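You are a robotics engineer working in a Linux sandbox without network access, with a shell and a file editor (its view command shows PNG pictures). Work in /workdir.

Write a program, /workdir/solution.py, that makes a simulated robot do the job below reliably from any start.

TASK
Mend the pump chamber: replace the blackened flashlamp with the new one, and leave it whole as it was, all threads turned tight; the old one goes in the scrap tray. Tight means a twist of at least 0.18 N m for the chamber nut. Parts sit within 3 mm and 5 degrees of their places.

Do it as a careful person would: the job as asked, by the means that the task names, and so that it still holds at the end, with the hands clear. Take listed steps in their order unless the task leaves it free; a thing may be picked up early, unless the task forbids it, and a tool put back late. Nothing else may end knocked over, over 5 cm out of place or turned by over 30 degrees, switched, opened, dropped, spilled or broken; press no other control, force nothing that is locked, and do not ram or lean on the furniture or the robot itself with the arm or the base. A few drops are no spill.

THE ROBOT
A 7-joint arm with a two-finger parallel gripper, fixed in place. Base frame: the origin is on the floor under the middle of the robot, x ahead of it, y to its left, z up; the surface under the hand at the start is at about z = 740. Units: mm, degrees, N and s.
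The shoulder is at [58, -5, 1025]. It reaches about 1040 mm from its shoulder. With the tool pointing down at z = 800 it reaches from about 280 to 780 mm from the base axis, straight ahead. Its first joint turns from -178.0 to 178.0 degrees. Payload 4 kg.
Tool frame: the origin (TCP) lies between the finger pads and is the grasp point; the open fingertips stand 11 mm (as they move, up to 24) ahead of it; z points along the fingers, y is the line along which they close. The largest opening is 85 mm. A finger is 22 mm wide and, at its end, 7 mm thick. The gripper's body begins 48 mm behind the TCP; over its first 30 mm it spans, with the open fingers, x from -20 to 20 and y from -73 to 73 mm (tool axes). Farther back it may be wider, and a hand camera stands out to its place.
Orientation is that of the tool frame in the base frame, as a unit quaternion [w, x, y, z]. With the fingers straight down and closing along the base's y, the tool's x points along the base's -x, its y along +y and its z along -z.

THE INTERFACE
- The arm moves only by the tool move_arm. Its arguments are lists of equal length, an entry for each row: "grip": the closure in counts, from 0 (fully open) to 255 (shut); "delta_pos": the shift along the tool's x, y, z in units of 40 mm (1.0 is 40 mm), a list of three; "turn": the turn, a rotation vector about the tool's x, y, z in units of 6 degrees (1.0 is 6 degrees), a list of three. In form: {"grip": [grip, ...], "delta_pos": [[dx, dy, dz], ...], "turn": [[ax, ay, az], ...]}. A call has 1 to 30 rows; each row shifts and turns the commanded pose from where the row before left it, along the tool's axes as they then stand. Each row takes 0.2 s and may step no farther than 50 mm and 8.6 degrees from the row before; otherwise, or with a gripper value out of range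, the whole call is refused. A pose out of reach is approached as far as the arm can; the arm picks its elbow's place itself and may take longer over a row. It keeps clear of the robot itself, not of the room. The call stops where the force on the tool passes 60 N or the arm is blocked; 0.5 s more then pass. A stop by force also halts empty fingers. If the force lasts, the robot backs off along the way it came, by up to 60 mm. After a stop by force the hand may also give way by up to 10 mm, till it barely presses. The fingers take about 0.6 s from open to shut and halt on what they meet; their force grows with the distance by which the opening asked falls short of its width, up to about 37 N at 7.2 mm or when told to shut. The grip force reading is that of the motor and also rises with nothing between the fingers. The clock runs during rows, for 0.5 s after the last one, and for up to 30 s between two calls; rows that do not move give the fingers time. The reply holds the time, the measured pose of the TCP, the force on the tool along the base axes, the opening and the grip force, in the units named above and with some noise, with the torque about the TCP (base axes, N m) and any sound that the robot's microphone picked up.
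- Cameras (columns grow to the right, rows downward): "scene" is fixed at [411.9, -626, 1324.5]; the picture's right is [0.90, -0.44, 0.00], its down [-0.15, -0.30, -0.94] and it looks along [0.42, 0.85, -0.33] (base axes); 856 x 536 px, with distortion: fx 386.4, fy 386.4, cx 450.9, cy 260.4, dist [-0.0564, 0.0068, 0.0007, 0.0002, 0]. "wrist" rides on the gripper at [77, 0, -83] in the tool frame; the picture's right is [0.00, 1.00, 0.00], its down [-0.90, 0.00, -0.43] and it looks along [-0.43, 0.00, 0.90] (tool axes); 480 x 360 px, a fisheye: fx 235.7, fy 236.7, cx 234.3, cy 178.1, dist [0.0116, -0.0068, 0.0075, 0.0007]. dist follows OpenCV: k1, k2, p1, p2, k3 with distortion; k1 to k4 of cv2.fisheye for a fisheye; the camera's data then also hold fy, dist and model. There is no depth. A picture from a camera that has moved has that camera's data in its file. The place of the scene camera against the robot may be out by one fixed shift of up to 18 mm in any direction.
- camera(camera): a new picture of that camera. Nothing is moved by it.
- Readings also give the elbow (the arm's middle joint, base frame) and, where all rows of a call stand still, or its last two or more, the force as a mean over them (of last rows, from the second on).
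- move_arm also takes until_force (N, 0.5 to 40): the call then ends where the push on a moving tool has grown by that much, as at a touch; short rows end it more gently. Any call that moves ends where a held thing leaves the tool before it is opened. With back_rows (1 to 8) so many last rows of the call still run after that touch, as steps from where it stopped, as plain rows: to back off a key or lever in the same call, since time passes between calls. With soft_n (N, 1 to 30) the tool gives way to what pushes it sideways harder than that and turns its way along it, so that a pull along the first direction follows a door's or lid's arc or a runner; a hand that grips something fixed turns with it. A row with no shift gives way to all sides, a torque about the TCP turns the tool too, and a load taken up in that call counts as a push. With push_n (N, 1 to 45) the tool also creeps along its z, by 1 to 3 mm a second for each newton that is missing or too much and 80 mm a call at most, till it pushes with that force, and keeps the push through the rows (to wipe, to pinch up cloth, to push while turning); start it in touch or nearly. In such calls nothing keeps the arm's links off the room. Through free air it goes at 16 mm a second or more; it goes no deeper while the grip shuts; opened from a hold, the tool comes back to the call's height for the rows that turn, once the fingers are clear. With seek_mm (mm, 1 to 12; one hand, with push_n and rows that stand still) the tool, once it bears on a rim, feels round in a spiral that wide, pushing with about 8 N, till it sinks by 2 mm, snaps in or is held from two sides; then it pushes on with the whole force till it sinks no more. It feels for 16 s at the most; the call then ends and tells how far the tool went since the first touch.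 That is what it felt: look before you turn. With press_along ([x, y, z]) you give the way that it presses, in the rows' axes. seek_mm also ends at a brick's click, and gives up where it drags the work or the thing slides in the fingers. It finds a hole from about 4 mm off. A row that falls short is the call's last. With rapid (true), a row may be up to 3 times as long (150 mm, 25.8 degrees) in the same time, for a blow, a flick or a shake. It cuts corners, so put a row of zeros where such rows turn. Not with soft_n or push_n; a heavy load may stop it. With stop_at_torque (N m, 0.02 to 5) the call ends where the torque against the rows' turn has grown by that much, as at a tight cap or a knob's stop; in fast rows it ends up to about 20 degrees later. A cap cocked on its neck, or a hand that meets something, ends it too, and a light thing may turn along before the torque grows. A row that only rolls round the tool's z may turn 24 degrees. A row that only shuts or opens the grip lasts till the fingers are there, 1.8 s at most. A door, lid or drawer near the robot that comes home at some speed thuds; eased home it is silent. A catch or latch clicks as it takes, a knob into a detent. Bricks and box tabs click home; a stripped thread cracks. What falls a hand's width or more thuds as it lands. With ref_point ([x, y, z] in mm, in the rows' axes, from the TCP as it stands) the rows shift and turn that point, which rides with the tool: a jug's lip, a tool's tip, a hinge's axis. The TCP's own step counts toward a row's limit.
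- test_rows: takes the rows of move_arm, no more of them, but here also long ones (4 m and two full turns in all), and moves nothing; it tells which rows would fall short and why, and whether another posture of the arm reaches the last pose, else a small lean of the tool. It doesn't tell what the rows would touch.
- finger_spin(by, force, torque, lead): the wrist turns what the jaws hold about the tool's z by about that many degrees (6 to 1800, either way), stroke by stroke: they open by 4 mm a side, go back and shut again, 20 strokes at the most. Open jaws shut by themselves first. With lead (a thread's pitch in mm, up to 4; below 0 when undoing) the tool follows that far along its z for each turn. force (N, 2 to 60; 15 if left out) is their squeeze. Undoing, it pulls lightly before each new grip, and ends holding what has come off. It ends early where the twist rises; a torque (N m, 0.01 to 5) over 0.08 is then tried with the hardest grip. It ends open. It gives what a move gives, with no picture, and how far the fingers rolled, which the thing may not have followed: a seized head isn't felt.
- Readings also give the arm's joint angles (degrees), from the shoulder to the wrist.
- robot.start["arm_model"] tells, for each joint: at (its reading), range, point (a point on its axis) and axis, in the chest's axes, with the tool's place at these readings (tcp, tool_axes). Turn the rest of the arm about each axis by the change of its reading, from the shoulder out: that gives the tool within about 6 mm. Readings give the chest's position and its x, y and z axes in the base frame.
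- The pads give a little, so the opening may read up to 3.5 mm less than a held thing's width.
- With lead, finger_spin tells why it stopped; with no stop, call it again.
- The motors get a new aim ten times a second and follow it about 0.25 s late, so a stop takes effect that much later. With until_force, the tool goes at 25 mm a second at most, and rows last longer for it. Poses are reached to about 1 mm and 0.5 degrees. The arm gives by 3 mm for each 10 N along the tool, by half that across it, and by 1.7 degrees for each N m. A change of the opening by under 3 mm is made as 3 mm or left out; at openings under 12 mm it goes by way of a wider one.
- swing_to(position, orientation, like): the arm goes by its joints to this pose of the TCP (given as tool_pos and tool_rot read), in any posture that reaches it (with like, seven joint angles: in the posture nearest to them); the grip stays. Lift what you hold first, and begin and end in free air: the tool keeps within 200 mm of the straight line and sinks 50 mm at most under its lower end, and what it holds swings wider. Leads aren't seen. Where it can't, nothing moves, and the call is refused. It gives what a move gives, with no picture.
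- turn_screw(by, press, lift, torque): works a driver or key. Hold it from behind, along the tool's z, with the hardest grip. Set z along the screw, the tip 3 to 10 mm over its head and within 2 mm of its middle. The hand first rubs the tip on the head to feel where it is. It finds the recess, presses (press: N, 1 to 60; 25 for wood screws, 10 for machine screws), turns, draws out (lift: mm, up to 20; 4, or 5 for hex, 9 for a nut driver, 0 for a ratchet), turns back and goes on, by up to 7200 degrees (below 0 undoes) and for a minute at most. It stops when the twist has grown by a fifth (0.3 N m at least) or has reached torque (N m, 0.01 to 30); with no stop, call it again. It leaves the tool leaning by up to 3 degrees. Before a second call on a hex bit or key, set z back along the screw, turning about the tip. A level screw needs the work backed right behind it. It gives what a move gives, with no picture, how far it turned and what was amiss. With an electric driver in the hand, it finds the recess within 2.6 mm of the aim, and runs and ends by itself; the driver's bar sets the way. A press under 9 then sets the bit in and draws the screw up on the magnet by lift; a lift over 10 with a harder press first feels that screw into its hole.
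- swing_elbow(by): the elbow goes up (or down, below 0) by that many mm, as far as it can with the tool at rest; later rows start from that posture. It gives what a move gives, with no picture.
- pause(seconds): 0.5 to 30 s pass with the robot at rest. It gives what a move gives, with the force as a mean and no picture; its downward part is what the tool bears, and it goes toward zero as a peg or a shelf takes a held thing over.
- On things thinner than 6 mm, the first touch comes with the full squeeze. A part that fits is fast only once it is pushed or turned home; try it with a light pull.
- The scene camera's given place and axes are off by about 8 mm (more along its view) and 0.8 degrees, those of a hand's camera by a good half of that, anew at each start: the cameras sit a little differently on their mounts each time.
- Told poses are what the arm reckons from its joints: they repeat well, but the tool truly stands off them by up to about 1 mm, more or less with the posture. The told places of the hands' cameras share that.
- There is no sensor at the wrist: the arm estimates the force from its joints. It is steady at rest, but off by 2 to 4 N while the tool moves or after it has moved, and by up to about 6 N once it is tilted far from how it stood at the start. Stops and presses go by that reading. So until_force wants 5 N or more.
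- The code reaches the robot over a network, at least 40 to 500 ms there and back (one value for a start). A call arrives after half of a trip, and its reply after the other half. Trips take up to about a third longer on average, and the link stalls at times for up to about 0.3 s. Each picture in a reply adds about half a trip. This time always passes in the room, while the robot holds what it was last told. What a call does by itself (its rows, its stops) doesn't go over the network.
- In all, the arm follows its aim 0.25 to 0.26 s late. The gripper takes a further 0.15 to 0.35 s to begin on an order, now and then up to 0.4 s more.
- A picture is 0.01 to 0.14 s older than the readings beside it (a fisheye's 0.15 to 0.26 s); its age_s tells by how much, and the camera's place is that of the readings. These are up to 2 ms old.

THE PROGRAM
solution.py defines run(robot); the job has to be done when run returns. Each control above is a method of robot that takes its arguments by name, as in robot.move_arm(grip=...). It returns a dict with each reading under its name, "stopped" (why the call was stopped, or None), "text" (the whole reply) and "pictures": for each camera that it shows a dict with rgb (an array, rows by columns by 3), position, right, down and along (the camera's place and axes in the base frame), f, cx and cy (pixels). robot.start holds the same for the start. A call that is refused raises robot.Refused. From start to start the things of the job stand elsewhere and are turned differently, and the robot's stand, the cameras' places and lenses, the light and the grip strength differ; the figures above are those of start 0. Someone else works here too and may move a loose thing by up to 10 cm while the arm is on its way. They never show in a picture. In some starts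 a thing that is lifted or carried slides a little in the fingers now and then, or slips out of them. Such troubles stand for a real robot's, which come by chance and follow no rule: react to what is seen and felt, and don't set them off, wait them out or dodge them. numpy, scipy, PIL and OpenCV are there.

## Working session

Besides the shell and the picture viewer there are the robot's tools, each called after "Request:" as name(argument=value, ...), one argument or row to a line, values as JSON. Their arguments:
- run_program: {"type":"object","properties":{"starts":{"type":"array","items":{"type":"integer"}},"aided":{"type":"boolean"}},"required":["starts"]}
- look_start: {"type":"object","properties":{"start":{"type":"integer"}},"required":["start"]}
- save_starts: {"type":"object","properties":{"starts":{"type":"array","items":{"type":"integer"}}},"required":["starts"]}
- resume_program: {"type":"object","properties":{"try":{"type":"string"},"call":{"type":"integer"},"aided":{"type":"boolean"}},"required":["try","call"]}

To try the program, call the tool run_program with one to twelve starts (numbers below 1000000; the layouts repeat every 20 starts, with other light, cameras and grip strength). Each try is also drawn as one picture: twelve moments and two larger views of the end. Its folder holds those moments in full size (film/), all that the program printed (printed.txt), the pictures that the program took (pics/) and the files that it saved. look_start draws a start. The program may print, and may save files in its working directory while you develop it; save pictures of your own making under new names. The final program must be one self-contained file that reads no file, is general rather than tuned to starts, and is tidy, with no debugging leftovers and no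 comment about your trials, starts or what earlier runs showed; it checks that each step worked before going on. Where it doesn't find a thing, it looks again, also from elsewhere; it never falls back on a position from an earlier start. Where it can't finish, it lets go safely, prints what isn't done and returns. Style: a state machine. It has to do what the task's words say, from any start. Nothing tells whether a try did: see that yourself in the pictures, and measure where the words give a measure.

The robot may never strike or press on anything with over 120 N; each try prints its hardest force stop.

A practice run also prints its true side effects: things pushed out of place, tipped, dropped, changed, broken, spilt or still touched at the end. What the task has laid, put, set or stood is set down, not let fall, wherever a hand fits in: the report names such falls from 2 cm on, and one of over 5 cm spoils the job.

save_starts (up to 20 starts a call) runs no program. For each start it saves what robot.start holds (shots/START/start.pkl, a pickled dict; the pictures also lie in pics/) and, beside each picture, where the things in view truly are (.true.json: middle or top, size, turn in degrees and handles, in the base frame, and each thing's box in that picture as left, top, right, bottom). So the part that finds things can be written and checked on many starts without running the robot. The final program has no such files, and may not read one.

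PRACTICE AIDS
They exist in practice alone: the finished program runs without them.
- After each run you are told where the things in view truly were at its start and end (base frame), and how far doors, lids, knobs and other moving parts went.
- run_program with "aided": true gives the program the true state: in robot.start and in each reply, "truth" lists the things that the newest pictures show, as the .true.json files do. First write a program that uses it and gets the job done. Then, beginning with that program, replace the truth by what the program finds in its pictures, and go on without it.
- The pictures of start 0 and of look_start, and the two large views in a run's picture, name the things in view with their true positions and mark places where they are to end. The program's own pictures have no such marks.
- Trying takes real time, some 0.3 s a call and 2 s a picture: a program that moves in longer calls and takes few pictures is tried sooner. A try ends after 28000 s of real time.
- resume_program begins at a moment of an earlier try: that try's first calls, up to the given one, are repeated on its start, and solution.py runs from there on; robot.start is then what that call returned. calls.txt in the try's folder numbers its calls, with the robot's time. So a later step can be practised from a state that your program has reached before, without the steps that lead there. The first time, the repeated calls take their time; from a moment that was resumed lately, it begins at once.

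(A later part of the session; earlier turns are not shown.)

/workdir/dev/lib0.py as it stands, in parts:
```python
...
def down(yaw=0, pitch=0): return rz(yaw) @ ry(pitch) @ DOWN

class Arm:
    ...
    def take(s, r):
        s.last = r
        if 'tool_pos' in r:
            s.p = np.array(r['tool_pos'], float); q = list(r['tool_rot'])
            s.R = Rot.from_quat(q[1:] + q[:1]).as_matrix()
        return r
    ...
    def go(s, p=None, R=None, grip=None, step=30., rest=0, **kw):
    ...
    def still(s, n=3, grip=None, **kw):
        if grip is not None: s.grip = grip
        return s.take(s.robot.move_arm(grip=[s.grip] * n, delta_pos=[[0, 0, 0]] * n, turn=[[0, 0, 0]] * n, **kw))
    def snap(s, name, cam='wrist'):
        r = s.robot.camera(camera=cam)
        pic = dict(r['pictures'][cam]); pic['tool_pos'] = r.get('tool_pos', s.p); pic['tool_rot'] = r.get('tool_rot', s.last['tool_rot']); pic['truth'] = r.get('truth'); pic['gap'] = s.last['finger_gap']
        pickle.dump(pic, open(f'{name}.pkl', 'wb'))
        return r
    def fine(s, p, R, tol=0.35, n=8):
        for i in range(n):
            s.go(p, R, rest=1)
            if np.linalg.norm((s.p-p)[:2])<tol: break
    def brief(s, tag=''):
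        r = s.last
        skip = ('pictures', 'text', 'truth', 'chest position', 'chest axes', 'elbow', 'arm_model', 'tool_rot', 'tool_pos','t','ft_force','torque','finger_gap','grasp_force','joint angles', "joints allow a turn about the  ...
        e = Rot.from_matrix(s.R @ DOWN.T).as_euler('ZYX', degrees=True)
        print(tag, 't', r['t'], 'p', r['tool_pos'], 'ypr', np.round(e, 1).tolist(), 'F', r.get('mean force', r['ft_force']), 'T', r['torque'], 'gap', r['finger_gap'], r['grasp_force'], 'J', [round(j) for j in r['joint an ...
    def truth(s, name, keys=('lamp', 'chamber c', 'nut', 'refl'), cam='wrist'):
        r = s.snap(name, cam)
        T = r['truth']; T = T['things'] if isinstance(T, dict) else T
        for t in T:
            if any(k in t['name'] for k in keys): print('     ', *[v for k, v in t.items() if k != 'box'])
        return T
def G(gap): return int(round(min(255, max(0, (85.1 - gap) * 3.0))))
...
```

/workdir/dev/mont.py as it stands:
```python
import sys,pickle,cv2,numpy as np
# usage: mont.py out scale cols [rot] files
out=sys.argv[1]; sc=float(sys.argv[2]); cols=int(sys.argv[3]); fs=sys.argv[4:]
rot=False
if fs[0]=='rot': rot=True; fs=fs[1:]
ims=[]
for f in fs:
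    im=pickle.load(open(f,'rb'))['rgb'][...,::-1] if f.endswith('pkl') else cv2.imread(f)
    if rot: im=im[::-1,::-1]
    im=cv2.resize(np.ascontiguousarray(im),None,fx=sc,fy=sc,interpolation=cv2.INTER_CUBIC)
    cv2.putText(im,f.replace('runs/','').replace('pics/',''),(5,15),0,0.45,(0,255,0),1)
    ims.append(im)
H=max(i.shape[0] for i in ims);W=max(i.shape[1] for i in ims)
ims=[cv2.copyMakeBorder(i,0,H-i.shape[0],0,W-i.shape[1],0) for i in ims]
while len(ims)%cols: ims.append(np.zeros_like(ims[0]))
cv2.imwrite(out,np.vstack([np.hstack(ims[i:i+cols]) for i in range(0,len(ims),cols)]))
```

Request:
resume_program(
  try="008_start0",
  call=283,
  aided=true,
)

```text
start 0: the program ran to its end; ended at 896 s after 74 calls; force stops 0; side effects: pc cover is still touched; pc nut1 is still touched; picture: runs/009_start0/film.png
truly, at the start (base frame, mm): new flashlamp middle [567.0, -98.0, 746.0], turned 57.0 degrees; chamber cover middle [440.0, -20.0, 783.0], turned -90.0 degrees; chamber nut middle [440.0, 61.0, 808.0], turned -90.0 degrees; chamber nut middle [440.0, -101.0, 808.0], turned -90.0 degrees; scrap tray top [435.0, 219.0, 744.0], turned -53.0 degrees; scrap tray middle [435.0, 219.0, 751.0], turned -53.0 degrees; pump chamber leaflet middle [743.0, -136.0, 873.0], turned -92.0 degrees; microscope leaflet middle [751.0, 310.0, 873.0], turned 90.0 degrees; purple lens cap middle [537.0, 392.0, 746.0], turned -90.0 degrees; green lens cap middle [601.0, 392.0, 746.0], turned -90.0 degrees; red lens cap middle [473.0, 392.0, 746.0], turned -90.0 degrees; blue lens cap middle [409.0, 392.0, 746.0], turned -90.0 degrees
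truly, at the end (base frame, mm): chamber cover middle [441.0, -20.0, 783.0], turned -90.0 degrees; chamber nut middle [340.0, -149.0, 747.0], turned 144.0 degrees; chamber nut middle [440.0, -101.0, 808.0], turned -113.0 degrees; blackened flashlamp middle [435.0, 218.0, 750.0], turned -53.0 degrees; pump chamber leaflet middle [743.0, -136.0, 873.0], turned -92.0 degrees; scrap tray middle [435.0, 219.0, 751.0], turned -53.0 degrees
que asked for
shut t 878.2 p [440.6, -100.3, 825.1] ypr [80.3, -0.2, -0.1] F [1.84, -0.57, 2.12] T [0.22, 0.57, 0.07] gap 25.6 37.0 J [3, 31, 25, 115, -21, 38, -64] {}
roll t 879.5 p [440.7, -99.9, 825.1] ypr [77.9, -0.3, -0.2] F [1.42, 0.13, 1.77] T [-0.07, 0.61, 0.32] gap 25.6 37.3 J [3, 31, 26, 115, -22, 38, -66] {}
      nut [440.0, -101.0, 808.0] -107.0 0
roll t 880.9 p [440.7, -100.1, 825.0] ypr [75.2, -0.1, -0.1] F [0.89, 0.25, 1.52] T [-0.04, 0.1, 0.3] gap 25.9 37.5 J [4, 31, 26, 115, -22, 38, -68] {}
      nut [440.0, -101.0, 808.0] -107.0 0
roll t 882.4 p [440.7, -100.2, 825.0] ypr [72.0, -0.0, -0.2] F [1.38, -0.1, 1.85] T [-0.11, 0.0, 0.27] gap 25.9 37.0 J [5, 32, 27, 115, -23, 38, -71] {}
      nut [440.0, -101.0, 808.0] -108.0 0
roll t 883.9 p [440.8, -99.9, 825.0] ypr [68.8, -0.0, -0.2] F [1.91, 0.37, 1.2] T [0.08, 0.21, 0.27] gap 25.9 36.7 J [5, 32, 28, 115, -24, 39, -73] {}
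      nut [440.0, -101.0, 808.0] -108.0 0
roll t 885.4 p [440.7, -100.3, 825.0] ypr [65.8, 0.1, -0.1] F [0.56, -0.36, 1.64] T [0.11, 0.11, 0.24] gap 25.6 37.3 J [6, 32, 29, 115, -24, 39, -76] {}
      nut [440.0, -101.0, 808.0] -108.0 0
roll t 886.9 p [440.8, -100.3, 825.0] ypr [63.0, -0.0, -0.2] F [0.67, 0.2, 0.28] T [0.03, 0.21, 0.23] gap 25.6 37.0 J [6, 32, 30, 115, -25, 39, -78] {}
      nut [440.0, -101.0, 808.0] -109.0 0
roll t 888.4 p [440.8, -100.3, 825.0] ypr [59.8, 0.1, -0.1] F [0.17, -0.03, 0.87] T [-0.13, -0.12, 0.33] gap 25.2 37.4 J [7, 32, 31, 115, -26, 39, -80] {}
      nut [440.0, -101.0, 808.0] -109.0 0
roll t 889.9 p [440.9, -100.2, 825.0] ypr [57.0, 0.1, -0.1] F [1.61, 0.19, 0.93] T [0.09, 0.3, 0.36] gap 25.6 36.7 J [8, 32, 32, 115, -26, 39, -82] {}
      nut [440.0, -101.0, 808.0] -110.0 0
roll t 891.4 p [440.9, -100.2, 825.0] ypr [54.1, 0.1, -0.1] F [0.95, 0.3, 0.72] T [0.01, 0.41, 0.18] gap 25.6 36.1 J [8, 32, 32, 115, -27, 40, -85] {}
      nut [440.0, -101.0, 808.0] -111.0 0
roll t 892.9 p [441.0, -100.1, 824.9] ypr [51.1, 0.0, -0.1] F [0.2, 0.46, 2.48] T [0.12, 0.25, 0.21] gap 25.6 36.5 J [9, 33, 33, 115, -28, 40, -87] {}
      nut [440.0, -101.0, 808.0] -112.0 0
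roll t 894.4 p [441.0, -100.2, 824.9] ypr [48.2, 0.0, -0.1] F [1.54, -0.14, 1.39] T [0.2, 0.14, 0.25] gap 25.9 36.7 J [9, 33, 34, 115, -28, 40, -89] {}
      nut [440.0, -101.0, 808.0] -112.0 0
roll t 895.8 p [441.2, -100.0, 824.9] ypr [44.9, 0.0, -0.1] F [1.69, 1.86, 0.88] T [-0.41, 0.15, 0.29] gap 25.9 37.0 J [10, 33, 35, 115, -29, 40, -92] {}
      nut [440.0, -101.0, 808.0] -113.0 0
```

```bash
cd /workdir; R=runs/$(ls runs | tail -1); head -42 $R/printed.txt; grep -n spin $R/calls.txt | tail -4
```

```text
      nut [440.0, -101.0, 814.0] -132.0 0
roll t 671.5 p [439.4, -102.0, 832.5] ypr [49.7, -0.1, -0.2] F [-2.0, -3.3, 0.9] T [-0.19, 0.34, 0.03] gap 25.6 36.8 J [31, 49, 74, 116, -56, 62, -60] {}
      nut [440.0, -101.0, 813.0] -32.0 0
roll t 680.6 p [440.8, -100.0, 831.3] ypr [-69.4, 0.6, -0.1] F [-0.5, -0.3, 0.8] T [-0.03, 0.02, 0.19] gap 25.6 36.3 J [-52, 44, -57, 112, 47, 52, 81] {'stopped': 'stopped in row 2: the torque grew by the amount asked; the commanded p'}
      nut [440.0, -101.0, 813.0] -52.0 0
roll t 693.1 p [441.4, -100.0, 831.0] ypr [-147.4, 0.1, 0.0] F [3.0, 1.5, 0.5] T [-0.1, 0.24, 0.05] gap 25.9 36.3 J [-44, 36, -41, 113, 35, 44, 14] {'stopped': 'stopped in row 6: the torque grew by the amount asked; the commanded p'}
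      nut [440.0, -101.0, 813.0] -149.0 0
roll t 705.0 p [441.1, -101.0, 831.3] ypr [-58.2, 0.0, 0.0] F [1.9, 2.5, 1.4] T [-0.12, 0.27, -0.07] gap 25.6 37.2 J [-60, 73, -93, 112, 73, 87, 69] {'stopped': 'stopped in row 2: the torque grew by the amount asked; the commanded p'}
      nut [440.0, -101.0, 813.0] -157.0 0
roll t 716.7 p [440.5, -100.8, 831.5] ypr [-157.6, 0.3, -0.5] F [0.6, 1.5, 1.6] T [0.04, 0.02, 0.01] gap 25.6 37.1 J [-40, 34, -34, 113, 28, 41, 11] {'stopped': 'stopped in row 5: the torque grew by the amount asked; the commanded p'}
      nut [440.0, -101.0, 812.0] 96.0 0
roll t 728.3 p [440.4, -100.0, 828.7] ypr [-62.7, 0.0, 0.3] F [4.2, 2.2, 2.0] T [0.05, 0.65, -0.03] gap 25.2 36.9 J [-60, 71, -91, 113, 72, 84, 65] {'stopped': 'stopped in row 2: the torque grew by the amount asked; the commanded p'}
      nut [440.0, -101.0, 812.0] 83.0 0
spin t 784.8 p [440.7, -100.5, 827.3] ypr [-123.7, 0.2, 0.8] F [1.7, 0.79, 1.95] T [0.0, 0.35, 0.03] gap 38.3 0.0 J [-38, 34, -33, 114, 29, 39, 44] {'fingers rolled': '720.0', 'strokes': '5'}
      nut [440.0, -101.0, 810.0] 85.0 0
None
spin t 835.2 p [440.7, -100.0, 825.3] ypr [56.0, -0.5, -1.0] F [1.5, 1.42, -0.33] T [-0.18, 0.17, 0.05] gap 38.3 0.1 J [6, 31, 30, 116, -25, 38, -84] {'fingers rolled': '720.0', 'strokes': '5'}
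      nut [440.0, -101.0, 808.0] 88.0 0
None
spin t 864.0 p [440.5, -100.3, 825.2] ypr [85.4, -0.1, -0.6] F [1.96, 2.69, 1.17] T [-0.31, 0.33, 0.02] gap 38.3 0.1 J [2, 31, 23, 116, -20, 37, -60] {'stopped': 'the twist at the wrist rose to the torque asked for', 'fingers rolled': '186.0', 'strokes': '4'}
      nut [440.0, -101.0, 808.0] -107.0 0
the twist at the wrist rose to the torque asked for
t: 864.0
tool_pos: [440.5, -100.3, 825.2]
tool_rot: [0.004, -0.678, 0.735, -0.003]
ft_force: [1.9, 2.5, 1.2]
mean force: [1.96, 2.69, 1.17]
torque: [-0.31, 0.33, 0.02]
finger_gap: 38.3
grasp_force: 0.1
joint angles: [1.8, 30.6, 23.3, 115.6, -19.9, 37.0, -60.1]
elbow: [276.9, 1.1, 1385.8]
chest position: [0.0, 0.0, 1024.6]
chest axes: [[1.0, 0.0, 0.0], [0.0, 1.0, 0.0], [0.0, 0.0, 1.0]]
fingers rolled: 186.0
strokes: 4
stopped: the twist at the wrist rose to the torque asked for
spin t 876.7 p [440.6, -100.3, 825.1] ypr [80.3, -0.1, -0.2] F [1.88, -0.56, 1.76] T [0.13, 0.33, 0.02] gap 38.3 0.1 J [3, 31, 25, 115, -21, 38, -64] {'stopped': 'the twist at the wrist rose to the torque asked for', 'fingers rolled': '1.0', 'strokes': '2'}
      nut [440.0, -101.0, 808.0] -107.0 0
the twist at the wrist rose to the torque asked for
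shut t 878.2 p [440.6, -100.3, 825.1] ypr [80.3, -0.2, -0.1] F [1.84, -0.57, 2.12] T [0.22, 0.57, 0.07] gap 25.6 37.0 J [3, 31, 25, 115, -21, 38, -64] {}
roll t 879.5 p [440.7, -99.9, 825.1] ypr [77.9, -0.3, -0.2] F [1.42, 0.13, 1.77] T [-0.07, 0.61, 0.32] gap 25.6 37.3 J [3, 31, 26, 115, -22, 38, -66] {}
325:325 784.8 s finger_spin
327:327 835.2 s finger_spin
329:329 864.0 s finger_spin
331:331 876.7 s finger_spin
```

```bash
cd /workdir; cat > dev/e9.py <<'EOF'
def probe(a, c, zhi, zlo, offs, key):
    for dx,dy,dyaw in offs:
        Y=down(90+dyaw)
        a.fine([c[0]+dx,c[1]+dy,zhi], Y, 0.45, 3); p0=a.p.copy()
        n=int((zhi-zlo)/1.5)
        a.take(a.robot.move_arm(grip=[a.grip]*n, delta_pos=[(a.R.T@[0,0,-1.5/40]).tolist()]*n, turn=[[0,0,0]]*n, until_force=6))
        print(key,(dx,dy,dyaw),'from',np.round(p0[:2]-c,1),'stop',np.round(a.p[:2]-c,1),a.p[2],a.last['ft_force'])
        a.go([a.p[0],a.p[1],zhi],step=5)
    a.truth('t',(key,))
def run(robot):
    a = Arm(robot, 0)
    Y=down(90); C=np.array([440,-20])
    a.go([500,-60,880], down(160), grip=G(35)); L=down(237)
    a.go([567,-98,880], L)
    a.fine([567,-98,766], L); a.still(1,grip=255)
    a.go([567,-98,870], L); a.go([500,-60,870], down(160)); a.go([440,-20,870], Y); a.truth('l3',('new',))
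    probe(a,C,816,795,[(1,0,0),(-1,0,0),(2,0,0),(-2,0,0),(3,0,0),(0,1,0),(0,-1,0),(0,2,0),(0,-2,0),(0,3,0),(0,-3,0)],'new')
    a.fine([440,-20,820], Y)
    a.go([440,-20,790], Y, step=1, until_force=6); a.brief('touch')
    a.still(1,grip=G(24)); a.go([440,-20,860], Y, grip=G(55)); a.truth('l5',('new',))
    a.go([341,135,860], Y); a.fine([341,135,776], Y); a.still(1,grip=255); a.go([341,135,870], Y); a.go([440,-20,870], Y); a.fine([440,-20,830], Y); a.truth('m1',('refl',))
    probe(a,C,828,795,[(1,0,0),(-1,0,0),(2,0,0),(-2,0,0),(3,0,0),(0,1,0),(0,2,0),(0,-2,0),(0,4,0),(0,-4,0)],'refl')
    a.fine([440,-20,830], Y)
    a.go([440,-20,790], Y, step=1, until_force=6); a.brief('touch')
    a.still(1,grip=G(55)); a.go([440,-20,860], Y, grip=G(70)); a.truth('m2',('refl','new'))
    a.go([340,-20,860], Y); a.fine([340,-20,782], Y); a.still(1,grip=255); a.go([340,-20,880], Y); a.go([440,-20,880], Y); a.fine([440,-20,845], Y); a.truth('n1',('chamber c',))
    probe(a,C,828,803,[(0.7,0,0),(-0.7,0,0),(1.4,0,0),(-1.4,0,0),(2.2,0,0),(0,0.7,0),(0,-0.7,0),(0,1.4,0),(0,-1.4,0),(0,2.2,0)],'chamber c')
    a.fine([440,-20,826], Y)
    a.go([440,-20,800], Y, step=1, until_force=6); a.brief('touch')
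    a.still(1,grip=G(70)); a.go([440,-20,860], Y); a.truth('n3',('chamber c','refl'))
    a.go([339,-101,860], Y, grip=G(45)); a.fine([339,-101,766], Y); a.still(1,grip=255); a.go([339,-101,860], Y);  a.go([440,-101,860], Y); a.fine([440,-101,845], Y); a.truth('o1',('nut',))
    probe(a,np.array([440,-101]),845,826,[(0.7,0,0),(-0.7,0,0),(1.4,0,0),(-1.4,0,0),(0,0.7,0),(0,-0.7,0),(0,1.4,0),(0,-1.4,0),(2.2,0,0),(0,2.2,0),(3,0,0),(0,3,0)],'nut')
EOF
cat dev/lib0.py dev/e9.py > solution.py
```

```text
(no output)
```

Request:
resume_program(
  try="007_start0",
  call=201,
  aided=true,
)

```text
start 0: the program ran to its end; ended at 912 s after 254 calls; force stops 0; side effects: pc nut1 is still touched; picture: runs/010_start0/film.png
truly, at the start (base frame, mm): new flashlamp middle [567.0, -98.0, 746.0], turned 57.0 degrees; chamber cover middle [440.0, -20.0, 783.0], turned -90.0 degrees; chamber nut middle [440.0, 61.0, 808.0], turned -90.0 degrees; chamber nut middle [440.0, -101.0, 808.0], turned -90.0 degrees; scrap tray top [435.0, 219.0, 744.0], turned -53.0 degrees; scrap tray middle [435.0, 219.0, 751.0], turned -53.0 degrees; pump chamber leaflet middle [743.0, -136.0, 873.0], turned -92.0 degrees; microscope leaflet middle [751.0, 310.0, 873.0], turned 90.0 degrees; purple lens cap middle [537.0, 392.0, 746.0], turned -90.0 degrees; green lens cap middle [601.0, 392.0, 746.0], turned -90.0 degrees; red lens cap middle [473.0, 392.0, 746.0], turned -90.0 degrees; blue lens cap middle [409.0, 392.0, 746.0], turned -90.0 degrees
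truly, at the end (base frame, mm): ceramic reflector middle [440.0, -19.0, 780.0], turned -90.0 degrees; chamber nut middle [340.0, -149.0, 747.0], turned 144.0 degrees; chamber nut middle [440.0, -99.0, 824.0], turned -96.0 degrees; blackened flashlamp middle [435.0, 218.0, 750.0], turned -53.0 degrees; scrap tray top [435.0, 219.0, 744.0], turned -53.0 degrees; pump chamber leaflet middle [743.0, -136.0, 873.0], turned -92.0 degrees; scrap tray middle [435.0, 219.0, 751.0], turned -53.0 degrees
r cover [201.0, 45.0, 63.0] [188.0, 50.0, 35.0] -101.0 180 [46.0, 81.0]
chamber c (0.7, 0, 0) from [0.8 0.3] stop [0.9 0.2] 819.2 [0.0, 1.2, 2.2]
chamber c (-0.7, 0, 0) from [-0.6  0.6] stop [0.3 0.3] 819.3 [1.2, 2.0, 8.3]
chamber c (1.4, 0, 0) from [ 1.8 -0.1] stop [ 1.6 -0.3] 819.3 [2.2, 1.2, 2.9]
chamber c (-1.4, 0, 0) from [-1.5  0. ] stop [-1.8  0.4] 819.3 [1.8, 1.6, 3.1]
chamber c (2.2, 0, 0) from [ 2.  -0.2] stop [ 1.7 -0.2] 819.3 [0.2, 0.6, 0.8]
chamber c (0, 0.7, 0) from [0.  0.4] stop [0.2 0.8] 819.6 [1.3, 1.3, 2.4]
chamber c (0, -0.7, 0) from [-0.2 -1.1] stop [-0.2 -0.7] 819.2 [1.0, 1.7, 1.6]
chamber c (0, 1.4, 0) from [-0.3  1.1] stop [-0.1  1.7] 819.4 [1.8, 0.5, 1.3]
chamber c (0, -1.4, 0) from [-0.7 -1.4] stop [-0.1 -1.7] 819.4 [2.2, 1.4, 2.7]
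chamber c (0, 2.2, 0) from [0.1 2.5] stop [0.1 2.3] 819.1 [1.3, -0.6, 1.6]
      chamber cover [201.0, 45.0, 63.0] [188.0, 50.0, 35.0] -101.0 180 [46.0, 81.0]
touch t 830.1 p [439.7, -20.5, 819.2] ypr [90.0, 0.0, 0.0] F [0.8, 0.9, 2.5] T [0.13, 0.13, 0.12] gap 0.0 23.9 J [35, 40, 57, 118, -47, 48, -40] {'stopped': 'stopped in row 9: the force on the tool changed by as much as was aske'}
      ceramic reflector [440.0, -19.0, 780.0] [81.0, 36.0, 30.0] -90.0 2 [764.0, 796.0]
      chamber cover [201.0, 45.0, 63.0] [188.0, 50.0, 35.0] -101.0 180 [46.0, 81.0]
      chamber nut [340.0, -149.0, 747.0] [26.0, 26.0, 14.0] 144.0 0 [740.0, 754.0]
      chamber nut [440.0, -102.0, 825.0] [26.0, 26.0, 14.0] -95.0 0 [818.0, 832.0]
nut (0.7, 0, 0) from [ 1.  -0.6] stop [0.3 0.5] 833.3 [1.4, 1.4, 1.0]
nut (-0.7, 0, 0) from [-0.9  0.4] stop [0.5 0.7] 833.7 [0.7, 1.0, 1.1]
nut (1.4, 0, 0) from [ 1.6 -0.4] stop [1.2 0. ] 837.9 [1.7, 0.7, 1.8]
nut (-1.4, 0, 0) from [-1.3 -0.2] stop [0.2 0.2] 833.9 [1.8, 0.7, 2.3]
nut (0, 0.7, 0) from [0.1 1.1] stop [0.3 0.4] 834.1 [2.2, 0.6, 1.3]
nut (0, -0.7, 0) from [-0.2 -0.3] stop [0.3 0.2] 834.4 [1.3, 2.1, 2.1]
nut (0, 1.4, 0) from [-0.2  1.8] stop [0.4 0.7] 834.6 [3.2, -0.8, 2.8]
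nut (0, -1.4, 0) from [ 0.3 -1.7] stop [0.3 0. ] 834.4 [1.9, 2.3, 1.8]
nut (2.2, 0, 0) from [2. 1.] stop [0.3 0.4] 834.8 [-1.1, 2.4, 1.3]
nut (0, 2.2, 0) from [-0.5  3.2] stop [-0.2  3. ] 840.0 [-0.3, 1.3, 3.2]
nut (3, 0, 0) from [ 3.  -0.2] stop [ 2.8 -0.1] 840.0 [0.8, 1.2, 2.4]
nut (0, 3, 0) from [0.3 2.6] stop [0.5 2.8] 840.1 [3.8, 1.0, 1.3]
      chamber nut [340.0, -149.0, 747.0] [26.0, 26.0, 14.0] 144.0 0 [740.0, 754.0]
      chamber nut [440.0, -99.0, 824.0] [26.0, 26.0, 14.0] -96.0 0 [817.0, 831.0]
```

```bash
cd /workdir; R=runs/$(ls runs | tail -1); head -36 $R/printed.txt | cut -c1-130
```

```text
      new flashlamp [440.0, -21.0, 850.0] [122.0, 12.0, 12.0] -90.0 0 [843.0, 856.0]
new (1, 0, 0) from [ 1.  -0.3] stop [1.4 0. ] 806.5 [1.4, 0.9, 1.4]
new (-1, 0, 0) from [-1.3 -0.3] stop [-1.5  0.4] 806.9 [1.5, 1.5, 1.8]
new (2, 0, 0) from [ 1.9 -0.6] stop [ 1.7 -0.9] 806.9 [2.2, 2.5, 2.1]
new (-2, 0, 0) from [-2.3 -0.3] stop [-1.8 -0.7] 806.8 [1.8, 1.9, 2.3]
new (3, 0, 0) from [3.3 0.2] stop [2.3 0.1] 806.6 [0.8, 0.5, 1.7]
new (0, 1, 0) from [0.1 1.4] stop [0.3 1.6] 801.6 [1.2, 0.3, 3.5]
new (0, -1, 0) from [-0.2 -1.2] stop [-0.2 -1.2] 807.3 [1.2, 2.2, 2.4]
new (0, 2, 0) from [0.  2.4] stop [0.  2.4] 801.2 [0.7, -0.4, 2.1]
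new (0, -2, 0) from [ 0.1 -2.5] stop [ 0.6 -2.5] 806.9 [0.1, 0.8, 2.8]
new (0, 3, 0) from [0.7 2.4] stop [1.2 3.1] 808.2 [2.3, 0.8, 1.6]
new (0, -3, 0) from [-0.3 -2.8] stop [ 0.8 -3.6] 808.4 [1.9, 1.1, 1.9]
      new flashlamp [440.0, -25.0, 796.0] [122.0, 12.0, 12.0] -90.0 1 [789.0, 802.0]
touch t 634.4 p [440.8, -20.5, 808.2] ypr [89.8, 0.3, -0.0] F [0.6, 1.5, 2.8] T [-0.18, 0.25, 0.1] gap 9.5 37.5 J [40, 47, 66, 119
      new flashlamp [439.0, -22.0, 784.0] [122.0, 12.0, 12.0] -91.0 12 [773.0, 795.0]
      ceramic reflector [439.0, -20.0, 808.0] [81.0, 36.0, 30.0] -90.0 1 [793.0, 823.0]
refl (1, 0, 0) from [ 1.  -0.4] stop [ 1.  -0.7] 804.9 [3.5, 0.8, 1.5]
refl (-1, 0, 0) from [-1.3 -0.1] stop [-1.5 -0.5] 804.9 [1.0, 1.1, 1.7]
refl (2, 0, 0) from [ 1.7 -0.3] stop [2.8 0. ] 804.7 [1.3, 0.8, 2.9]
refl (-2, 0, 0) from [-2.3  0.6] stop [-2.4  0.8] 804.6 [0.9, 1.3, 2.2]
refl (3, 0, 0) from [3.  0.3] stop [3.3 0.2] 804.5 [-0.2, 1.1, 1.5]
refl (0, 1, 0) from [0.  0.6] stop [0.4 0.4] 802.8 [3.0, 0.5, 3.7]
refl (0, 2, 0) from [-0.5  2.3] stop [0.2 1.7] 803.0 [1.5, 0.8, 3.4]
refl (0, -2, 0) from [-0.3 -2.2] stop [-0.2 -1.9] 804.8 [2.6, 0.8, 2.3]
refl (0, 4, 0) from [0.9 3.9] stop [0.1 3.8] 802.6 [0.3, 1.2, 2.2]
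refl (0, -4, 0) from [ 0.6 -3.8] stop [-0.1 -4.4] 804.6 [1.7, -0.4, 1.5]
      ceramic reflector [440.0, -24.0, 807.0] [81.0, 36.0, 30.0] -90.0 0 [792.0, 822.0]
touch t 752.3 p [440.0, -20.4, 802.7] ypr [89.8, 0.2, -0.0] F [2.1, -0.4, 3.0] T [0.16, 0.32, 0.18] gap 36.0 36.6 J [36, 44, 59, 1
      new flashlamp [439.0, -23.0, 784.0] [122.0, 12.0, 12.0] -91.0 12 [773.0, 795.0]
      ceramic reflector [440.0, -21.0, 780.0] [81.0, 36.0, 30.0] -90.0 2 [764.0, 796.0]
      chamber cover [201.0, 45.0, 63.0] [188.0, 50.0, 35.0] -101.0 180 [46.0, 81.0]
chamber c (0.7, 0, 0) from [0.8 0.3] stop [0.9 0.2] 819.2 [0.0, 1.2, 2.2]
chamber c (-0.7, 0, 0) from [-0.6  0.6] stop [0.3 0.3] 819.3 [1.2, 2.0, 8.3]
chamber c (1.4, 0, 0) from [ 1.8 -0.1] stop [ 1.6 -0.3] 819.3 [2.2, 1.2, 2.9]
chamber c (-1.4, 0, 0) from [-1.5  0. ] stop [-1.8  0.4] 819.3 [1.8, 1.6, 3.1]
chamber c (2.2, 0, 0) from [ 2.  -0.2] stop [ 1.7 -0.2] 819.3 [0.2, 0.6, 0.8]
```

```bash
cd /workdir; R=runs/010_start0; ls $R/film; sed -n 30,32p $R/printed.txt; python3 dev/mont.py v/b.png 1 3 $R/l3.pkl $R/l5.pkl $R/m1.pkl $R/m2.pkl $R/n1.pkl $R/n3.pkl; grep -n -A22 ' 752.3 s' $R/calls.txt | tr '\n' ';'; python3 -c "
import pickle
for n in ['l3','l5','m1','m2','n1']:
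    T=pickle.load(open('$R/'+n+'.pkl','rb'))['truth']
    print(n,[(t['centre'],t['yaw']) for t in T if 'cover' in t['name']])
"
```

```text
00_540s.png
01_570s.png
02_601s.png
03_634s.png
04_672s.png
05_708s.png
06_708s.png
07_746s.png
08_786s.png
09_828s.png
10_873s.png
11_912s.png
      ceramic reflector [440.0, -21.0, 780.0] [81.0, 36.0, 30.0] -90.0 2 [764.0, 796.0]
      chamber cover [201.0, 45.0, 63.0] [188.0, 50.0, 35.0] -101.0 180 [46.0, 81.0]
chamber c (0.7, 0, 0) from [0.8 0.3] stop [0.9 0.2] 819.2 [0.0, 1.2, 2.2]
333:333 752.3 s move_arm;334-334 753.5 s move_arm;335-335 754.6 s move_arm;336-336 754.7 s camera;337-337 756.3 s move_arm;338-338 757.7 s move_arm;339-339 758.8 s move_arm;340-340 759.8 s move_arm;341-341 760.9 s move_arm;342-342 762.9 s move_arm;343-343 764.3 s move_arm;344-344 765.8 s move_arm;345-345 767.0 s move_arm;346-346 768.1 s move_arm;347-347 769.1 s move_arm;348-348 770.2 s move_arm;349-349 771.2 s move_arm;350-350 771.4 s camera;351-351 772.5 s move_arm;352-352 774.9 s move_arm;353-353 775.9 s move_arm;354-354 777.0 s move_arm;355-355 778.0 s move_arm;l3 [([340.0, -20.0, 757.0], -90.0)]
l5 [([340.0, -20.0, 757.0], -90.0)]
m1 [([340.0, -20.0, 757.0], -90.0)]
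m2 [([340.0, -20.0, 757.0], -90.0)]
n1 [([201.0, 45.0, 63.0], -101.0)]
```

View /workdir/v/b.png

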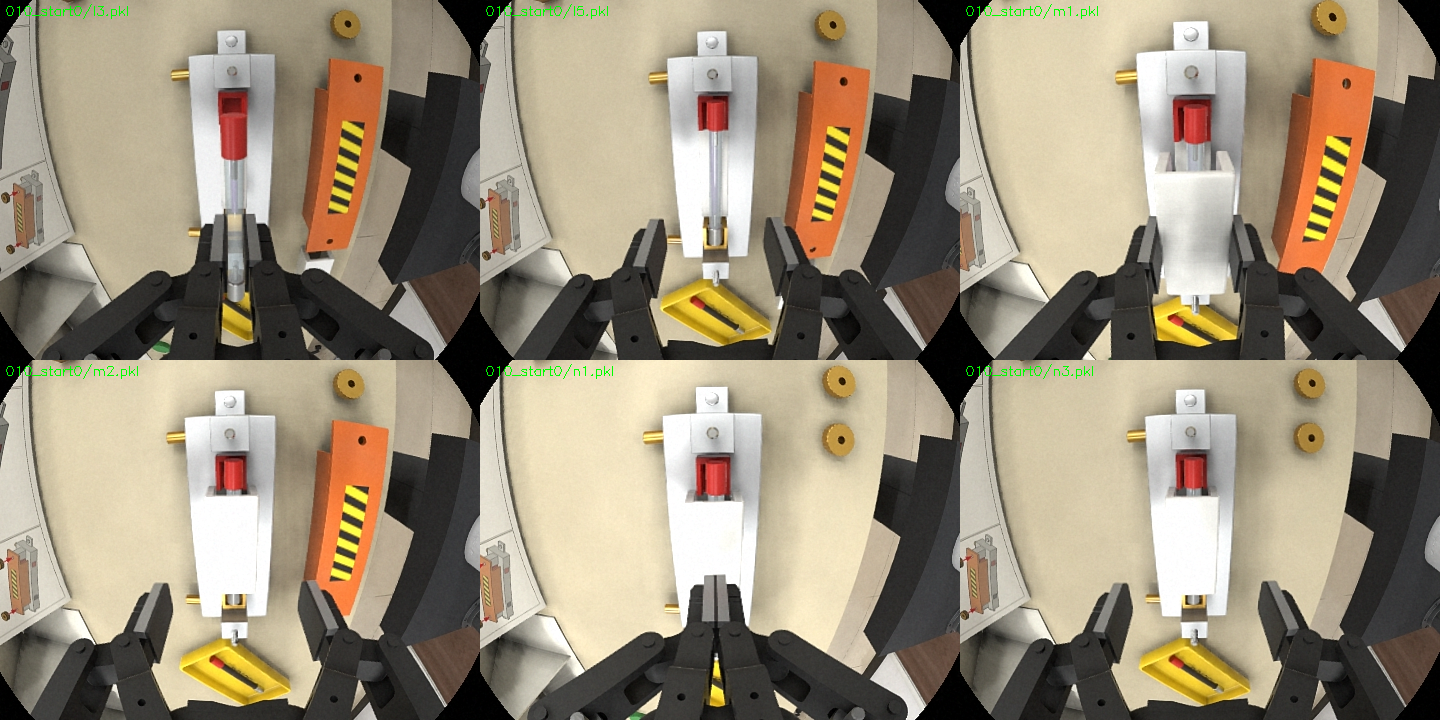

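```bash
cd /workdir; cat > dev/e10.py <<'EOF'
def run(robot):
    a = Arm(robot, 255); a.brief('start'); a.truth('p0',('chamber c',)); Y=down(90)
    a.go([340,-20,880], Y); a.brief('up'); print(a.last['stopped']); a.truth('p1',('chamber c',)); a.snap('s1','scene')
    a.go([440,-20,880], Y); a.brief('over'); print(a.last['stopped']); a.truth('p2',('chamber c',)); a.snap('s2','scene')
EOF
cat dev/lib0.py dev/e10.py > solution.py
```

```text
(no output)
```

Request:
resume_program(
  try="010_start0",
  call=342,
  aided=true,
)

```text
start 0: the program ran to its end; ended at 767 s after 7 calls; force stops 0; side effects: pc cover is still touched; picture: runs/011_start0/film.png
truly, at the start (base frame, mm): new flashlamp middle [567.0, -98.0, 746.0], turned 57.0 degrees; chamber cover middle [440.0, -20.0, 783.0], turned -90.0 degrees; chamber nut middle [440.0, 61.0, 808.0], turned -90.0 degrees; chamber nut middle [440.0, -101.0, 808.0], turned -90.0 degrees; scrap tray top [435.0, 219.0, 744.0], turned -53.0 degrees; scrap tray middle [435.0, 219.0, 751.0], turned -53.0 degrees; pump chamber leaflet middle [743.0, -136.0, 873.0], turned -92.0 degrees; microscope leaflet middle [751.0, 310.0, 873.0], turned 90.0 degrees; purple lens cap middle [537.0, 392.0, 746.0], turned -90.0 degrees; green lens cap middle [601.0, 392.0, 746.0], turned -90.0 degrees; red lens cap middle [473.0, 392.0, 746.0], turned -90.0 degrees; blue lens cap middle [409.0, 392.0, 746.0], turned -90.0 degrees
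truly, at the end (base frame, mm): new flashlamp middle [439.0, -23.0, 784.0], turned -91.0 degrees; ceramic reflector middle [440.0, -21.0, 780.0], turned -90.0 degrees; chamber cover middle [441.0, -21.0, 856.0], turned -90.0 degrees; chamber nut middle [340.0, -149.0, 747.0], turned 144.0 degrees; chamber nut middle [339.0, -101.0, 747.0], turned -92.0 degrees; scrap tray middle [435.0, 219.0, 751.0], turned -53.0 degrees; pump chamber leaflet middle [743.0, -136.0, 873.0], turned -92.0 degrees; blue lens cap middle [409.0, 392.0, 746.0], turned -90.0 degrees; yellow lens cap middle [345.0, 392.0, 746.0], turned -90.0 degrees; purple lens cap middle [537.0, 392.0, 746.0], turned -90.0 degrees
start t 762.9 p [339.5, -20.2, 781.7] ypr [90.4, -0.2, 0.3] F [2.36, 1.79, 0.78] T [-0.27, 0.32, 0.0] gap 50.0 36.8 J [33, 37, 53, 138, -61, 34, -20] {}
      chamber cover [340.0, -20.0, 758.0] [188.0, 50.0, 35.0] -90.0 0 [740.0, 775.0]
up t 764.5 p [339.7, -20.1, 880.7] ypr [90.0, 0.1, -0.1] F [1.5, 0.0, -0.9] T [0.09, 0.44, 0.1] gap 50.0 36.6 J [54, 25, 77, 132, -33, 48, -44] {}
None
      chamber cover [340.0, -20.0, 856.0] [188.0, 50.0, 35.0] -90.0 0 [838.0, 874.0]
over t 766.5 p [441.2, -20.6, 879.7] ypr [90.0, 0.1, -0.1] F [-0.4, 0.6, -1.2] T [-0.05, 0.13, -0.05] gap 50.0 36.8 J [42, 36, 68, 115, -40, 57, -45] {}
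None
      chamber cover [441.0, -21.0, 855.0] [188.0, 50.0, 35.0] -90.0 0 [837.0, 874.0]
```

```bash
cd /workdir; cat > dev/e10.py <<'EOF'
def run(robot):
    a = Arm(robot, 255); a.brief('start'); print(a.last['text']); a.truth('p0',('chamber c',)); a.snap('s1','scene')
EOF
cat dev/lib0.py dev/e10.py > solution.py
```

```text
(no output)
```

Request:
resume_program(
  try="010_start0",
  call=344,
  aided=true,
)

```text
start 0: the program ran to its end; ended at 766 s after 2 calls; force stops 0; side effects: pc cover is still touched; picture: runs/012_start0/film.png
truly, at the start (base frame, mm): new flashlamp middle [567.0, -98.0, 746.0], turned 57.0 degrees; chamber cover middle [440.0, -20.0, 783.0], turned -90.0 degrees; chamber nut middle [440.0, 61.0, 808.0], turned -90.0 degrees; chamber nut middle [440.0, -101.0, 808.0], turned -90.0 degrees; scrap tray top [435.0, 219.0, 744.0], turned -53.0 degrees; scrap tray middle [435.0, 219.0, 751.0], turned -53.0 degrees; pump chamber leaflet middle [743.0, -136.0, 873.0], turned -92.0 degrees; microscope leaflet middle [751.0, 310.0, 873.0], turned 90.0 degrees; purple lens cap middle [537.0, 392.0, 746.0], turned -90.0 degrees; green lens cap middle [601.0, 392.0, 746.0], turned -90.0 degrees; red lens cap middle [473.0, 392.0, 746.0], turned -90.0 degrees; blue lens cap middle [409.0, 392.0, 746.0], turned -90.0 degrees
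truly, at the end (base frame, mm): new flashlamp middle [439.0, -23.0, 784.0], turned -91.0 degrees; ceramic reflector middle [440.0, -21.0, 780.0], turned -90.0 degrees; chamber cover middle [440.0, -21.0, 853.0], turned -90.0 degrees; chamber nut middle [340.0, -149.0, 747.0], turned 144.0 degrees; chamber nut middle [339.0, -101.0, 747.0], turned -92.0 degrees; scrap tray middle [435.0, 219.0, 751.0], turned -53.0 degrees; pump chamber leaflet middle [743.0, -136.0, 873.0], turned -92.0 degrees; blue lens cap middle [409.0, 392.0, 746.0], turned -90.0 degrees; yellow lens cap middle [345.0, 392.0, 746.0], turned -90.0 degrees; purple lens cap middle [537.0, 392.0, 746.0], turned -90.0 degrees
start t 765.8 p [440.4, -20.3, 879.8] ypr [90.0, -0.1, 0.1] F [0.4, -0.6, -0.8] T [0.06, 0.11, 0.12] gap 50.0 36.6 J [42, 36, 67, 114, -40, 57, -45] {}
t: 765.8
tool_pos: [440.4, -20.3, 879.8]
tool_rot: [0.0, -0.707, 0.707, 0.001]
ft_force: [0.4, -0.6, -0.8]
torque: [0.06, 0.11, 0.12]
finger_gap: 50.0
grasp_force: 36.6
joint angles: [42.1, 35.7, 67.4, 114.5, -39.8, 57.4, -45.0]
elbow: [251.8, 161.2, 1363.0]
joints allow a turn about the tool's z of: [160.0, -330.0]
chest position: [0.0, 0.0, 1024.6]
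chest axes: [[1.0, 0.0, -0.0001], [0.0, 1.0, 0.0], [0.0001, 0.0, 1.0]]
      chamber cover [440.0, -21.0, 853.0] [188.0, 50.0, 35.0] -90.0 0 [836.0, 871.0]
```

```bash
cd /workdir; cat > dev/e10.py <<'EOF'
def run(robot):
    a = Arm(robot, 255); a.brief('start'); Y=down(90)
    for i in range(6):
        a.go([440,-20,845], Y, rest=1); a.brief('go'); print(a.last['stopped'])
    a.truth('p0',('chamber c',))
EOF
cat dev/lib0.py dev/e10.py > solution.py
```

```text
(no output)
```

Request:
resume_program(
  try="010_start0",
  call=344,
  aided=true,
)

```text
start 0: the program ran to its end; ended at 773 s after 7 calls; force stops 0; side effects: pc cover is still touched; picture: runs/013_start0/film.png
truly, at the start (base frame, mm): new flashlamp middle [567.0, -98.0, 746.0], turned 57.0 degrees; chamber cover middle [440.0, -20.0, 783.0], turned -90.0 degrees; chamber nut middle [440.0, 61.0, 808.0], turned -90.0 degrees; chamber nut middle [440.0, -101.0, 808.0], turned -90.0 degrees; scrap tray top [435.0, 219.0, 744.0], turned -53.0 degrees; scrap tray middle [435.0, 219.0, 751.0], turned -53.0 degrees; pump chamber leaflet middle [743.0, -136.0, 873.0], turned -92.0 degrees; microscope leaflet middle [751.0, 310.0, 873.0], turned 90.0 degrees; purple lens cap middle [537.0, 392.0, 746.0], turned -90.0 degrees; green lens cap middle [601.0, 392.0, 746.0], turned -90.0 degrees; red lens cap middle [473.0, 392.0, 746.0], turned -90.0 degrees; blue lens cap middle [409.0, 392.0, 746.0], turned -90.0 degrees
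truly, at the end (base frame, mm): new flashlamp middle [439.0, -23.0, 784.0], turned -91.0 degrees; ceramic reflector middle [440.0, -21.0, 780.0], turned -90.0 degrees; chamber cover middle [439.0, -20.0, 821.0], turned -90.0 degrees; chamber nut middle [340.0, -149.0, 747.0], turned 144.0 degrees; chamber nut middle [339.0, -101.0, 747.0], turned -92.0 degrees; blackened flashlamp middle [435.0, 218.0, 750.0], turned -53.0 degrees; scrap tray middle [435.0, 219.0, 751.0], turned -53.0 degrees; pump chamber leaflet middle [743.0, -136.0, 873.0], turned -92.0 degrees; yellow lens cap middle [345.0, 392.0, 746.0], turned -90.0 degrees; purple lens cap middle [537.0, 392.0, 746.0], turned -90.0 degrees
start t 765.8 p [440.4, -20.3, 879.8] ypr [90.0, -0.1, 0.1] F [0.4, -0.6, -0.9] T [0.06, 0.1, 0.13] gap 50.0 36.6 J [42, 36, 67, 114, -40, 57, -45] {}
go t 767.0 p [439.4, -20.0, 845.8] ypr [90.0, -0.1, 0.1] F [-0.3, 1.3, 1.9] T [-0.18, -0.06, 0.2] gap 50.0 36.2 J [39, 39, 63, 117, -44, 53, -41] {}
None
go t 768.1 p [440.6, -20.5, 844.8] ypr [90.0, -0.1, 0.1] F [0.7, 1.7, 1.0] T [-0.24, 0.07, 0.16] gap 50.0 37.4 J [39, 39, 63, 117, -45, 53, -41] {}
None
go t 769.1 p [439.6, -19.7, 845.0] ypr [90.0, 0.1, -0.4] F [1.6, 1.1, 1.0] T [-0.13, 0.15, 0.04] gap 50.0 36.7 J [39, 38, 63, 118, -45, 52, -41] {}
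None
go t 770.2 p [439.5, -20.0, 845.0] ypr [90.0, -0.1, 0.1] F [-0.1, 0.2, 0.1] T [0.02, -0.07, 0.06] gap 50.0 36.6 J [39, 39, 63, 117, -45, 53, -41] {}
None
go t 771.2 p [440.4, -20.3, 844.5] ypr [90.0, -0.1, 0.1] F [-0.6, 0.9, 0.1] T [-0.18, -0.06, 0.01] gap 50.0 37.1 J [39, 39, 63, 117, -45, 53, -41] {}
None
go t 772.3 p [439.4, -20.0, 845.1] ypr [90.0, -0.2, 0.0] F [1.5, 1.2, -1.1] T [-0.11, 0.32, 0.03] gap 50.0 37.0 J [39, 39, 63, 117, -45, 52, -41] {}
None
      chamber cover [439.0, -20.0, 821.0] [188.0, 50.0, 35.0] -90.0 0 [803.0, 839.0]
```

```bash
cd /workdir; cat > dev/e10.py <<'EOF'
def run(robot):
    a = Arm(robot, 255); a.brief('start'); print(a.last['stopped'])
    for i in range(8):
        a.truth(f'p{i}',('chamber c',))
EOF
cat dev/lib0.py dev/e10.py > solution.py
```

```text
(no output)
```

Request:
resume_program(
  try="010_start0",
  call=344,
  aided=true,
)

```text
start 0: the program ran to its end; ended at 768 s after 8 calls; force stops 0; side effects: pc cover is still touched; picture: runs/014_start0/film.png
truly, at the start (base frame, mm): new flashlamp middle [567.0, -98.0, 746.0], turned 57.0 degrees; chamber cover middle [440.0, -20.0, 783.0], turned -90.0 degrees; chamber nut middle [440.0, 61.0, 808.0], turned -90.0 degrees; chamber nut middle [440.0, -101.0, 808.0], turned -90.0 degrees; scrap tray top [435.0, 219.0, 744.0], turned -53.0 degrees; scrap tray middle [435.0, 219.0, 751.0], turned -53.0 degrees; pump chamber leaflet middle [743.0, -136.0, 873.0], turned -92.0 degrees; microscope leaflet middle [751.0, 310.0, 873.0], turned 90.0 degrees; purple lens cap middle [537.0, 392.0, 746.0], turned -90.0 degrees; green lens cap middle [601.0, 392.0, 746.0], turned -90.0 degrees; red lens cap middle [473.0, 392.0, 746.0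], turned -90.0 degrees; blue lens cap middle [409.0, 392.0, 746.0], turned -90.0 degrees
truly, at the end (base frame, mm): new flashlamp middle [439.0, -23.0, 784.0], turned -91.0 degrees; ceramic reflector middle [440.0, -21.0, 780.0], turned -90.0 degrees; chamber cover middle [440.0, -21.0, 856.0], turned -90.0 degrees; chamber nut middle [340.0, -149.0, 747.0], turned 144.0 degrees; chamber nut middle [339.0, -101.0, 747.0], turned -92.0 degrees; scrap tray middle [435.0, 219.0, 751.0], turned -53.0 degrees; pump chamber leaflet middle [743.0, -136.0, 873.0], turned -92.0 degrees; blue lens cap middle [409.0, 392.0, 746.0], turned -90.0 degrees; yellow lens cap middle [345.0, 392.0, 746.0], turned -90.0 degrees; purple lens cap middle [537.0, 392.0, 746.0], turned -90.0 degrees
start t 765.8 p [440.4, -20.3, 879.8] ypr [90.0, -0.1, 0.1] F [0.4, -0.6, -0.9] T [0.06, 0.1, 0.13] gap 50.0 36.6 J [42, 36, 67, 114, -40, 57, -45] {}
None
      chamber cover [440.0, -21.0, 856.0] [188.0, 50.0, 35.0] -90.0 0 [838.0, 874.0]
      chamber cover [440.0, -21.0, 856.0] [188.0, 50.0, 35.0] -90.0 0 [838.0, 874.0]
      chamber cover [440.0, -21.0, 856.0] [188.0, 50.0, 35.0] -90.0 0 [838.0, 874.0]
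      chamber cover [440.0, -21.0, 856.0] [188.0, 50.0, 35.0] -90.0 0 [838.0, 874.0]
      chamber cover [440.0, -21.0, 856.0] [188.0, 50.0, 35.0] -90.0 0 [838.0, 874.0]
      chamber cover [440.0, -21.0, 856.0] [188.0, 50.0, 35.0] -90.0 0 [838.0, 874.0]
      chamber cover [440.0, -21.0, 856.0] [188.0, 50.0, 35.0] -90.0 0 [838.0, 874.0]
      chamber cover [440.0, -21.0, 856.0] [188.0, 50.0, 35.0] -90.0 0 [838.0, 874.0]
```

Request:
resume_program(
  try="010_start0",
  call=347,
  aided=true,
)

```text
start 0: the program ran to its end; ended at 771 s after 8 calls; force stops 0; side effects: pc cover is still touched; picture: runs/015_start0/film.png
truly, at the start (base frame, mm): new flashlamp middle [567.0, -98.0, 746.0], turned 57.0 degrees; chamber cover middle [440.0, -20.0, 783.0], turned -90.0 degrees; chamber nut middle [440.0, 61.0, 808.0], turned -90.0 degrees; chamber nut middle [440.0, -101.0, 808.0], turned -90.0 degrees; scrap tray top [435.0, 219.0, 744.0], turned -53.0 degrees; scrap tray middle [435.0, 219.0, 751.0], turned -53.0 degrees; pump chamber leaflet middle [743.0, -136.0, 873.0], turned -92.0 degrees; microscope leaflet middle [751.0, 310.0, 873.0], turned 90.0 degrees; purple lens cap middle [537.0, 392.0, 746.0], turned -90.0 degrees; green lens cap middle [601.0, 392.0, 746.0], turned -90.0 degrees; red lens cap middle [473.0, 392.0, 746.0], turned -90.0 degrees; blue lens cap middle [409.0, 392.0, 746.0], turned -90.0 degrees
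truly, at the end (base frame, mm): new flashlamp middle [439.0, -23.0, 784.0], turned -91.0 degrees; ceramic reflector middle [440.0, -21.0, 780.0], turned -90.0 degrees; chamber cover middle [440.0, -19.0, 821.0], turned -90.0 degrees; chamber nut middle [340.0, -149.0, 747.0], turned 144.0 degrees; chamber nut middle [339.0, -101.0, 747.0], turned -92.0 degrees; blackened flashlamp middle [435.0, 218.0, 750.0], turned -53.0 degrees; scrap tray middle [435.0, 219.0, 751.0], turned -53.0 degrees; pump chamber leaflet middle [743.0, -136.0, 873.0], turned -92.0 degrees; yellow lens cap middle [345.0, 392.0, 746.0], turned -90.0 degrees; purple lens cap middle [537.0, 392.0, 746.0], turned -90.0 degrees
start t 769.1 p [440.1, -19.0, 845.3] ypr [90.5, -0.2, -0.0] F [1.9, -0.8, -0.8] T [0.13, 0.17, -0.02] gap 50.0 36.6 J [39, 39, 63, 117, -44, 52, -41] {}
None
      chamber cover [440.0, -19.0, 821.0] [188.0, 50.0, 35.0] -90.0 0 [803.0, 839.0]
      chamber cover [440.0, -19.0, 821.0] [188.0, 50.0, 35.0] -90.0 0 [803.0, 839.0]
      chamber cover [440.0, -19.0, 821.0] [188.0, 50.0, 35.0] -90.0 0 [803.0, 839.0]
      chamber cover [440.0, -19.0, 821.0] [188.0, 50.0, 35.0] -90.0 0 [803.0, 839.0]
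      chamber cover [440.0, -19.0, 821.0] [188.0, 50.0, 35.0] -90.0 0 [803.0, 839.0]
      chamber cover [440.0, -19.0, 821.0] [188.0, 50.0, 35.0] -90.0 0 [803.0, 839.0]
      chamber cover [440.0, -19.0, 821.0] [188.0, 50.0, 35.0] -90.0 0 [803.0, 839.0]
      chamber cover [440.0, -19.0, 821.0] [188.0, 50.0, 35.0] -90.0 0 [803.0, 839.0]
```

Request:
resume_program(
  try="010_start0",
  call=348,
  aided=true,
)

```text
start 0: the program ran to its end; ended at 772 s after 8 calls; force stops 0; side effects: pc cover is still touched; picture: runs/016_start0/film.png
truly, at the start (base frame, mm): new flashlamp middle [567.0, -98.0, 746.0], turned 57.0 degrees; chamber cover middle [440.0, -20.0, 783.0], turned -90.0 degrees; chamber nut middle [440.0, 61.0, 808.0], turned -90.0 degrees; chamber nut middle [440.0, -101.0, 808.0], turned -90.0 degrees; scrap tray top [435.0, 219.0, 744.0], turned -53.0 degrees; scrap tray middle [435.0, 219.0, 751.0], turned -53.0 degrees; pump chamber leaflet middle [743.0, -136.0, 873.0], turned -92.0 degrees; microscope leaflet middle [751.0, 310.0, 873.0], turned 90.0 degrees; purple lens cap middle [537.0, 392.0, 746.0], turned -90.0 degrees; green lens cap middle [601.0, 392.0, 746.0], turned -90.0 degrees; red lens cap middle [473.0, 392.0, 746.0], turned -90.0 degrees; blue lens cap middle [409.0, 392.0, 746.0], turned -90.0 degrees
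truly, at the end (base frame, mm): new flashlamp middle [439.0, -23.0, 784.0], turned -91.0 degrees; ceramic reflector middle [440.0, -21.0, 780.0], turned -90.0 degrees; chamber cover middle [440.0, -20.0, 822.0], turned -90.0 degrees; chamber nut middle [340.0, -149.0, 747.0], turned 144.0 degrees; chamber nut middle [339.0, -101.0, 747.0], turned -92.0 degrees; blackened flashlamp middle [435.0, 218.0, 750.0], turned -53.0 degrees; scrap tray middle [435.0, 219.0, 751.0], turned -53.0 degrees; pump chamber leaflet middle [743.0, -136.0, 873.0], turned -92.0 degrees; yellow lens cap middle [345.0, 392.0, 746.0], turned -90.0 degrees; purple lens cap middle [537.0, 392.0, 746.0], turned -90.0 degrees
start t 770.2 p [439.7, -20.0, 845.8] ypr [90.0, -0.6, -0.2] F [-0.1, -0.6, -2.2] T [0.12, 0.0, -0.03] gap 50.0 36.6 J [38, 38, 63, 117, -45, 52, -41] {}
None
      chamber cover [440.0, -20.0, 822.0] [188.0, 50.0, 35.0] -90.0 1 [803.0, 840.0]
      chamber cover [440.0, -20.0, 822.0] [188.0, 50.0, 35.0] -90.0 1 [803.0, 840.0]
      chamber cover [440.0, -20.0, 822.0] [188.0, 50.0, 35.0] -90.0 1 [803.0, 840.0]
      chamber cover [440.0, -20.0, 822.0] [188.0, 50.0, 35.0] -90.0 1 [803.0, 840.0]
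      chamber cover [440.0, -20.0, 822.0] [188.0, 50.0, 35.0] -90.0 1 [803.0, 840.0]
      chamber cover [440.0, -20.0, 822.0] [188.0, 50.0, 35.0] -90.0 1 [803.0, 840.0]
      chamber cover [440.0, -20.0, 822.0] [188.0, 50.0, 35.0] -90.0 1 [803.0, 840.0]
      chamber cover [440.0, -20.0, 822.0] [188.0, 50.0, 35.0] -90.0 1 [803.0, 840.0]
```

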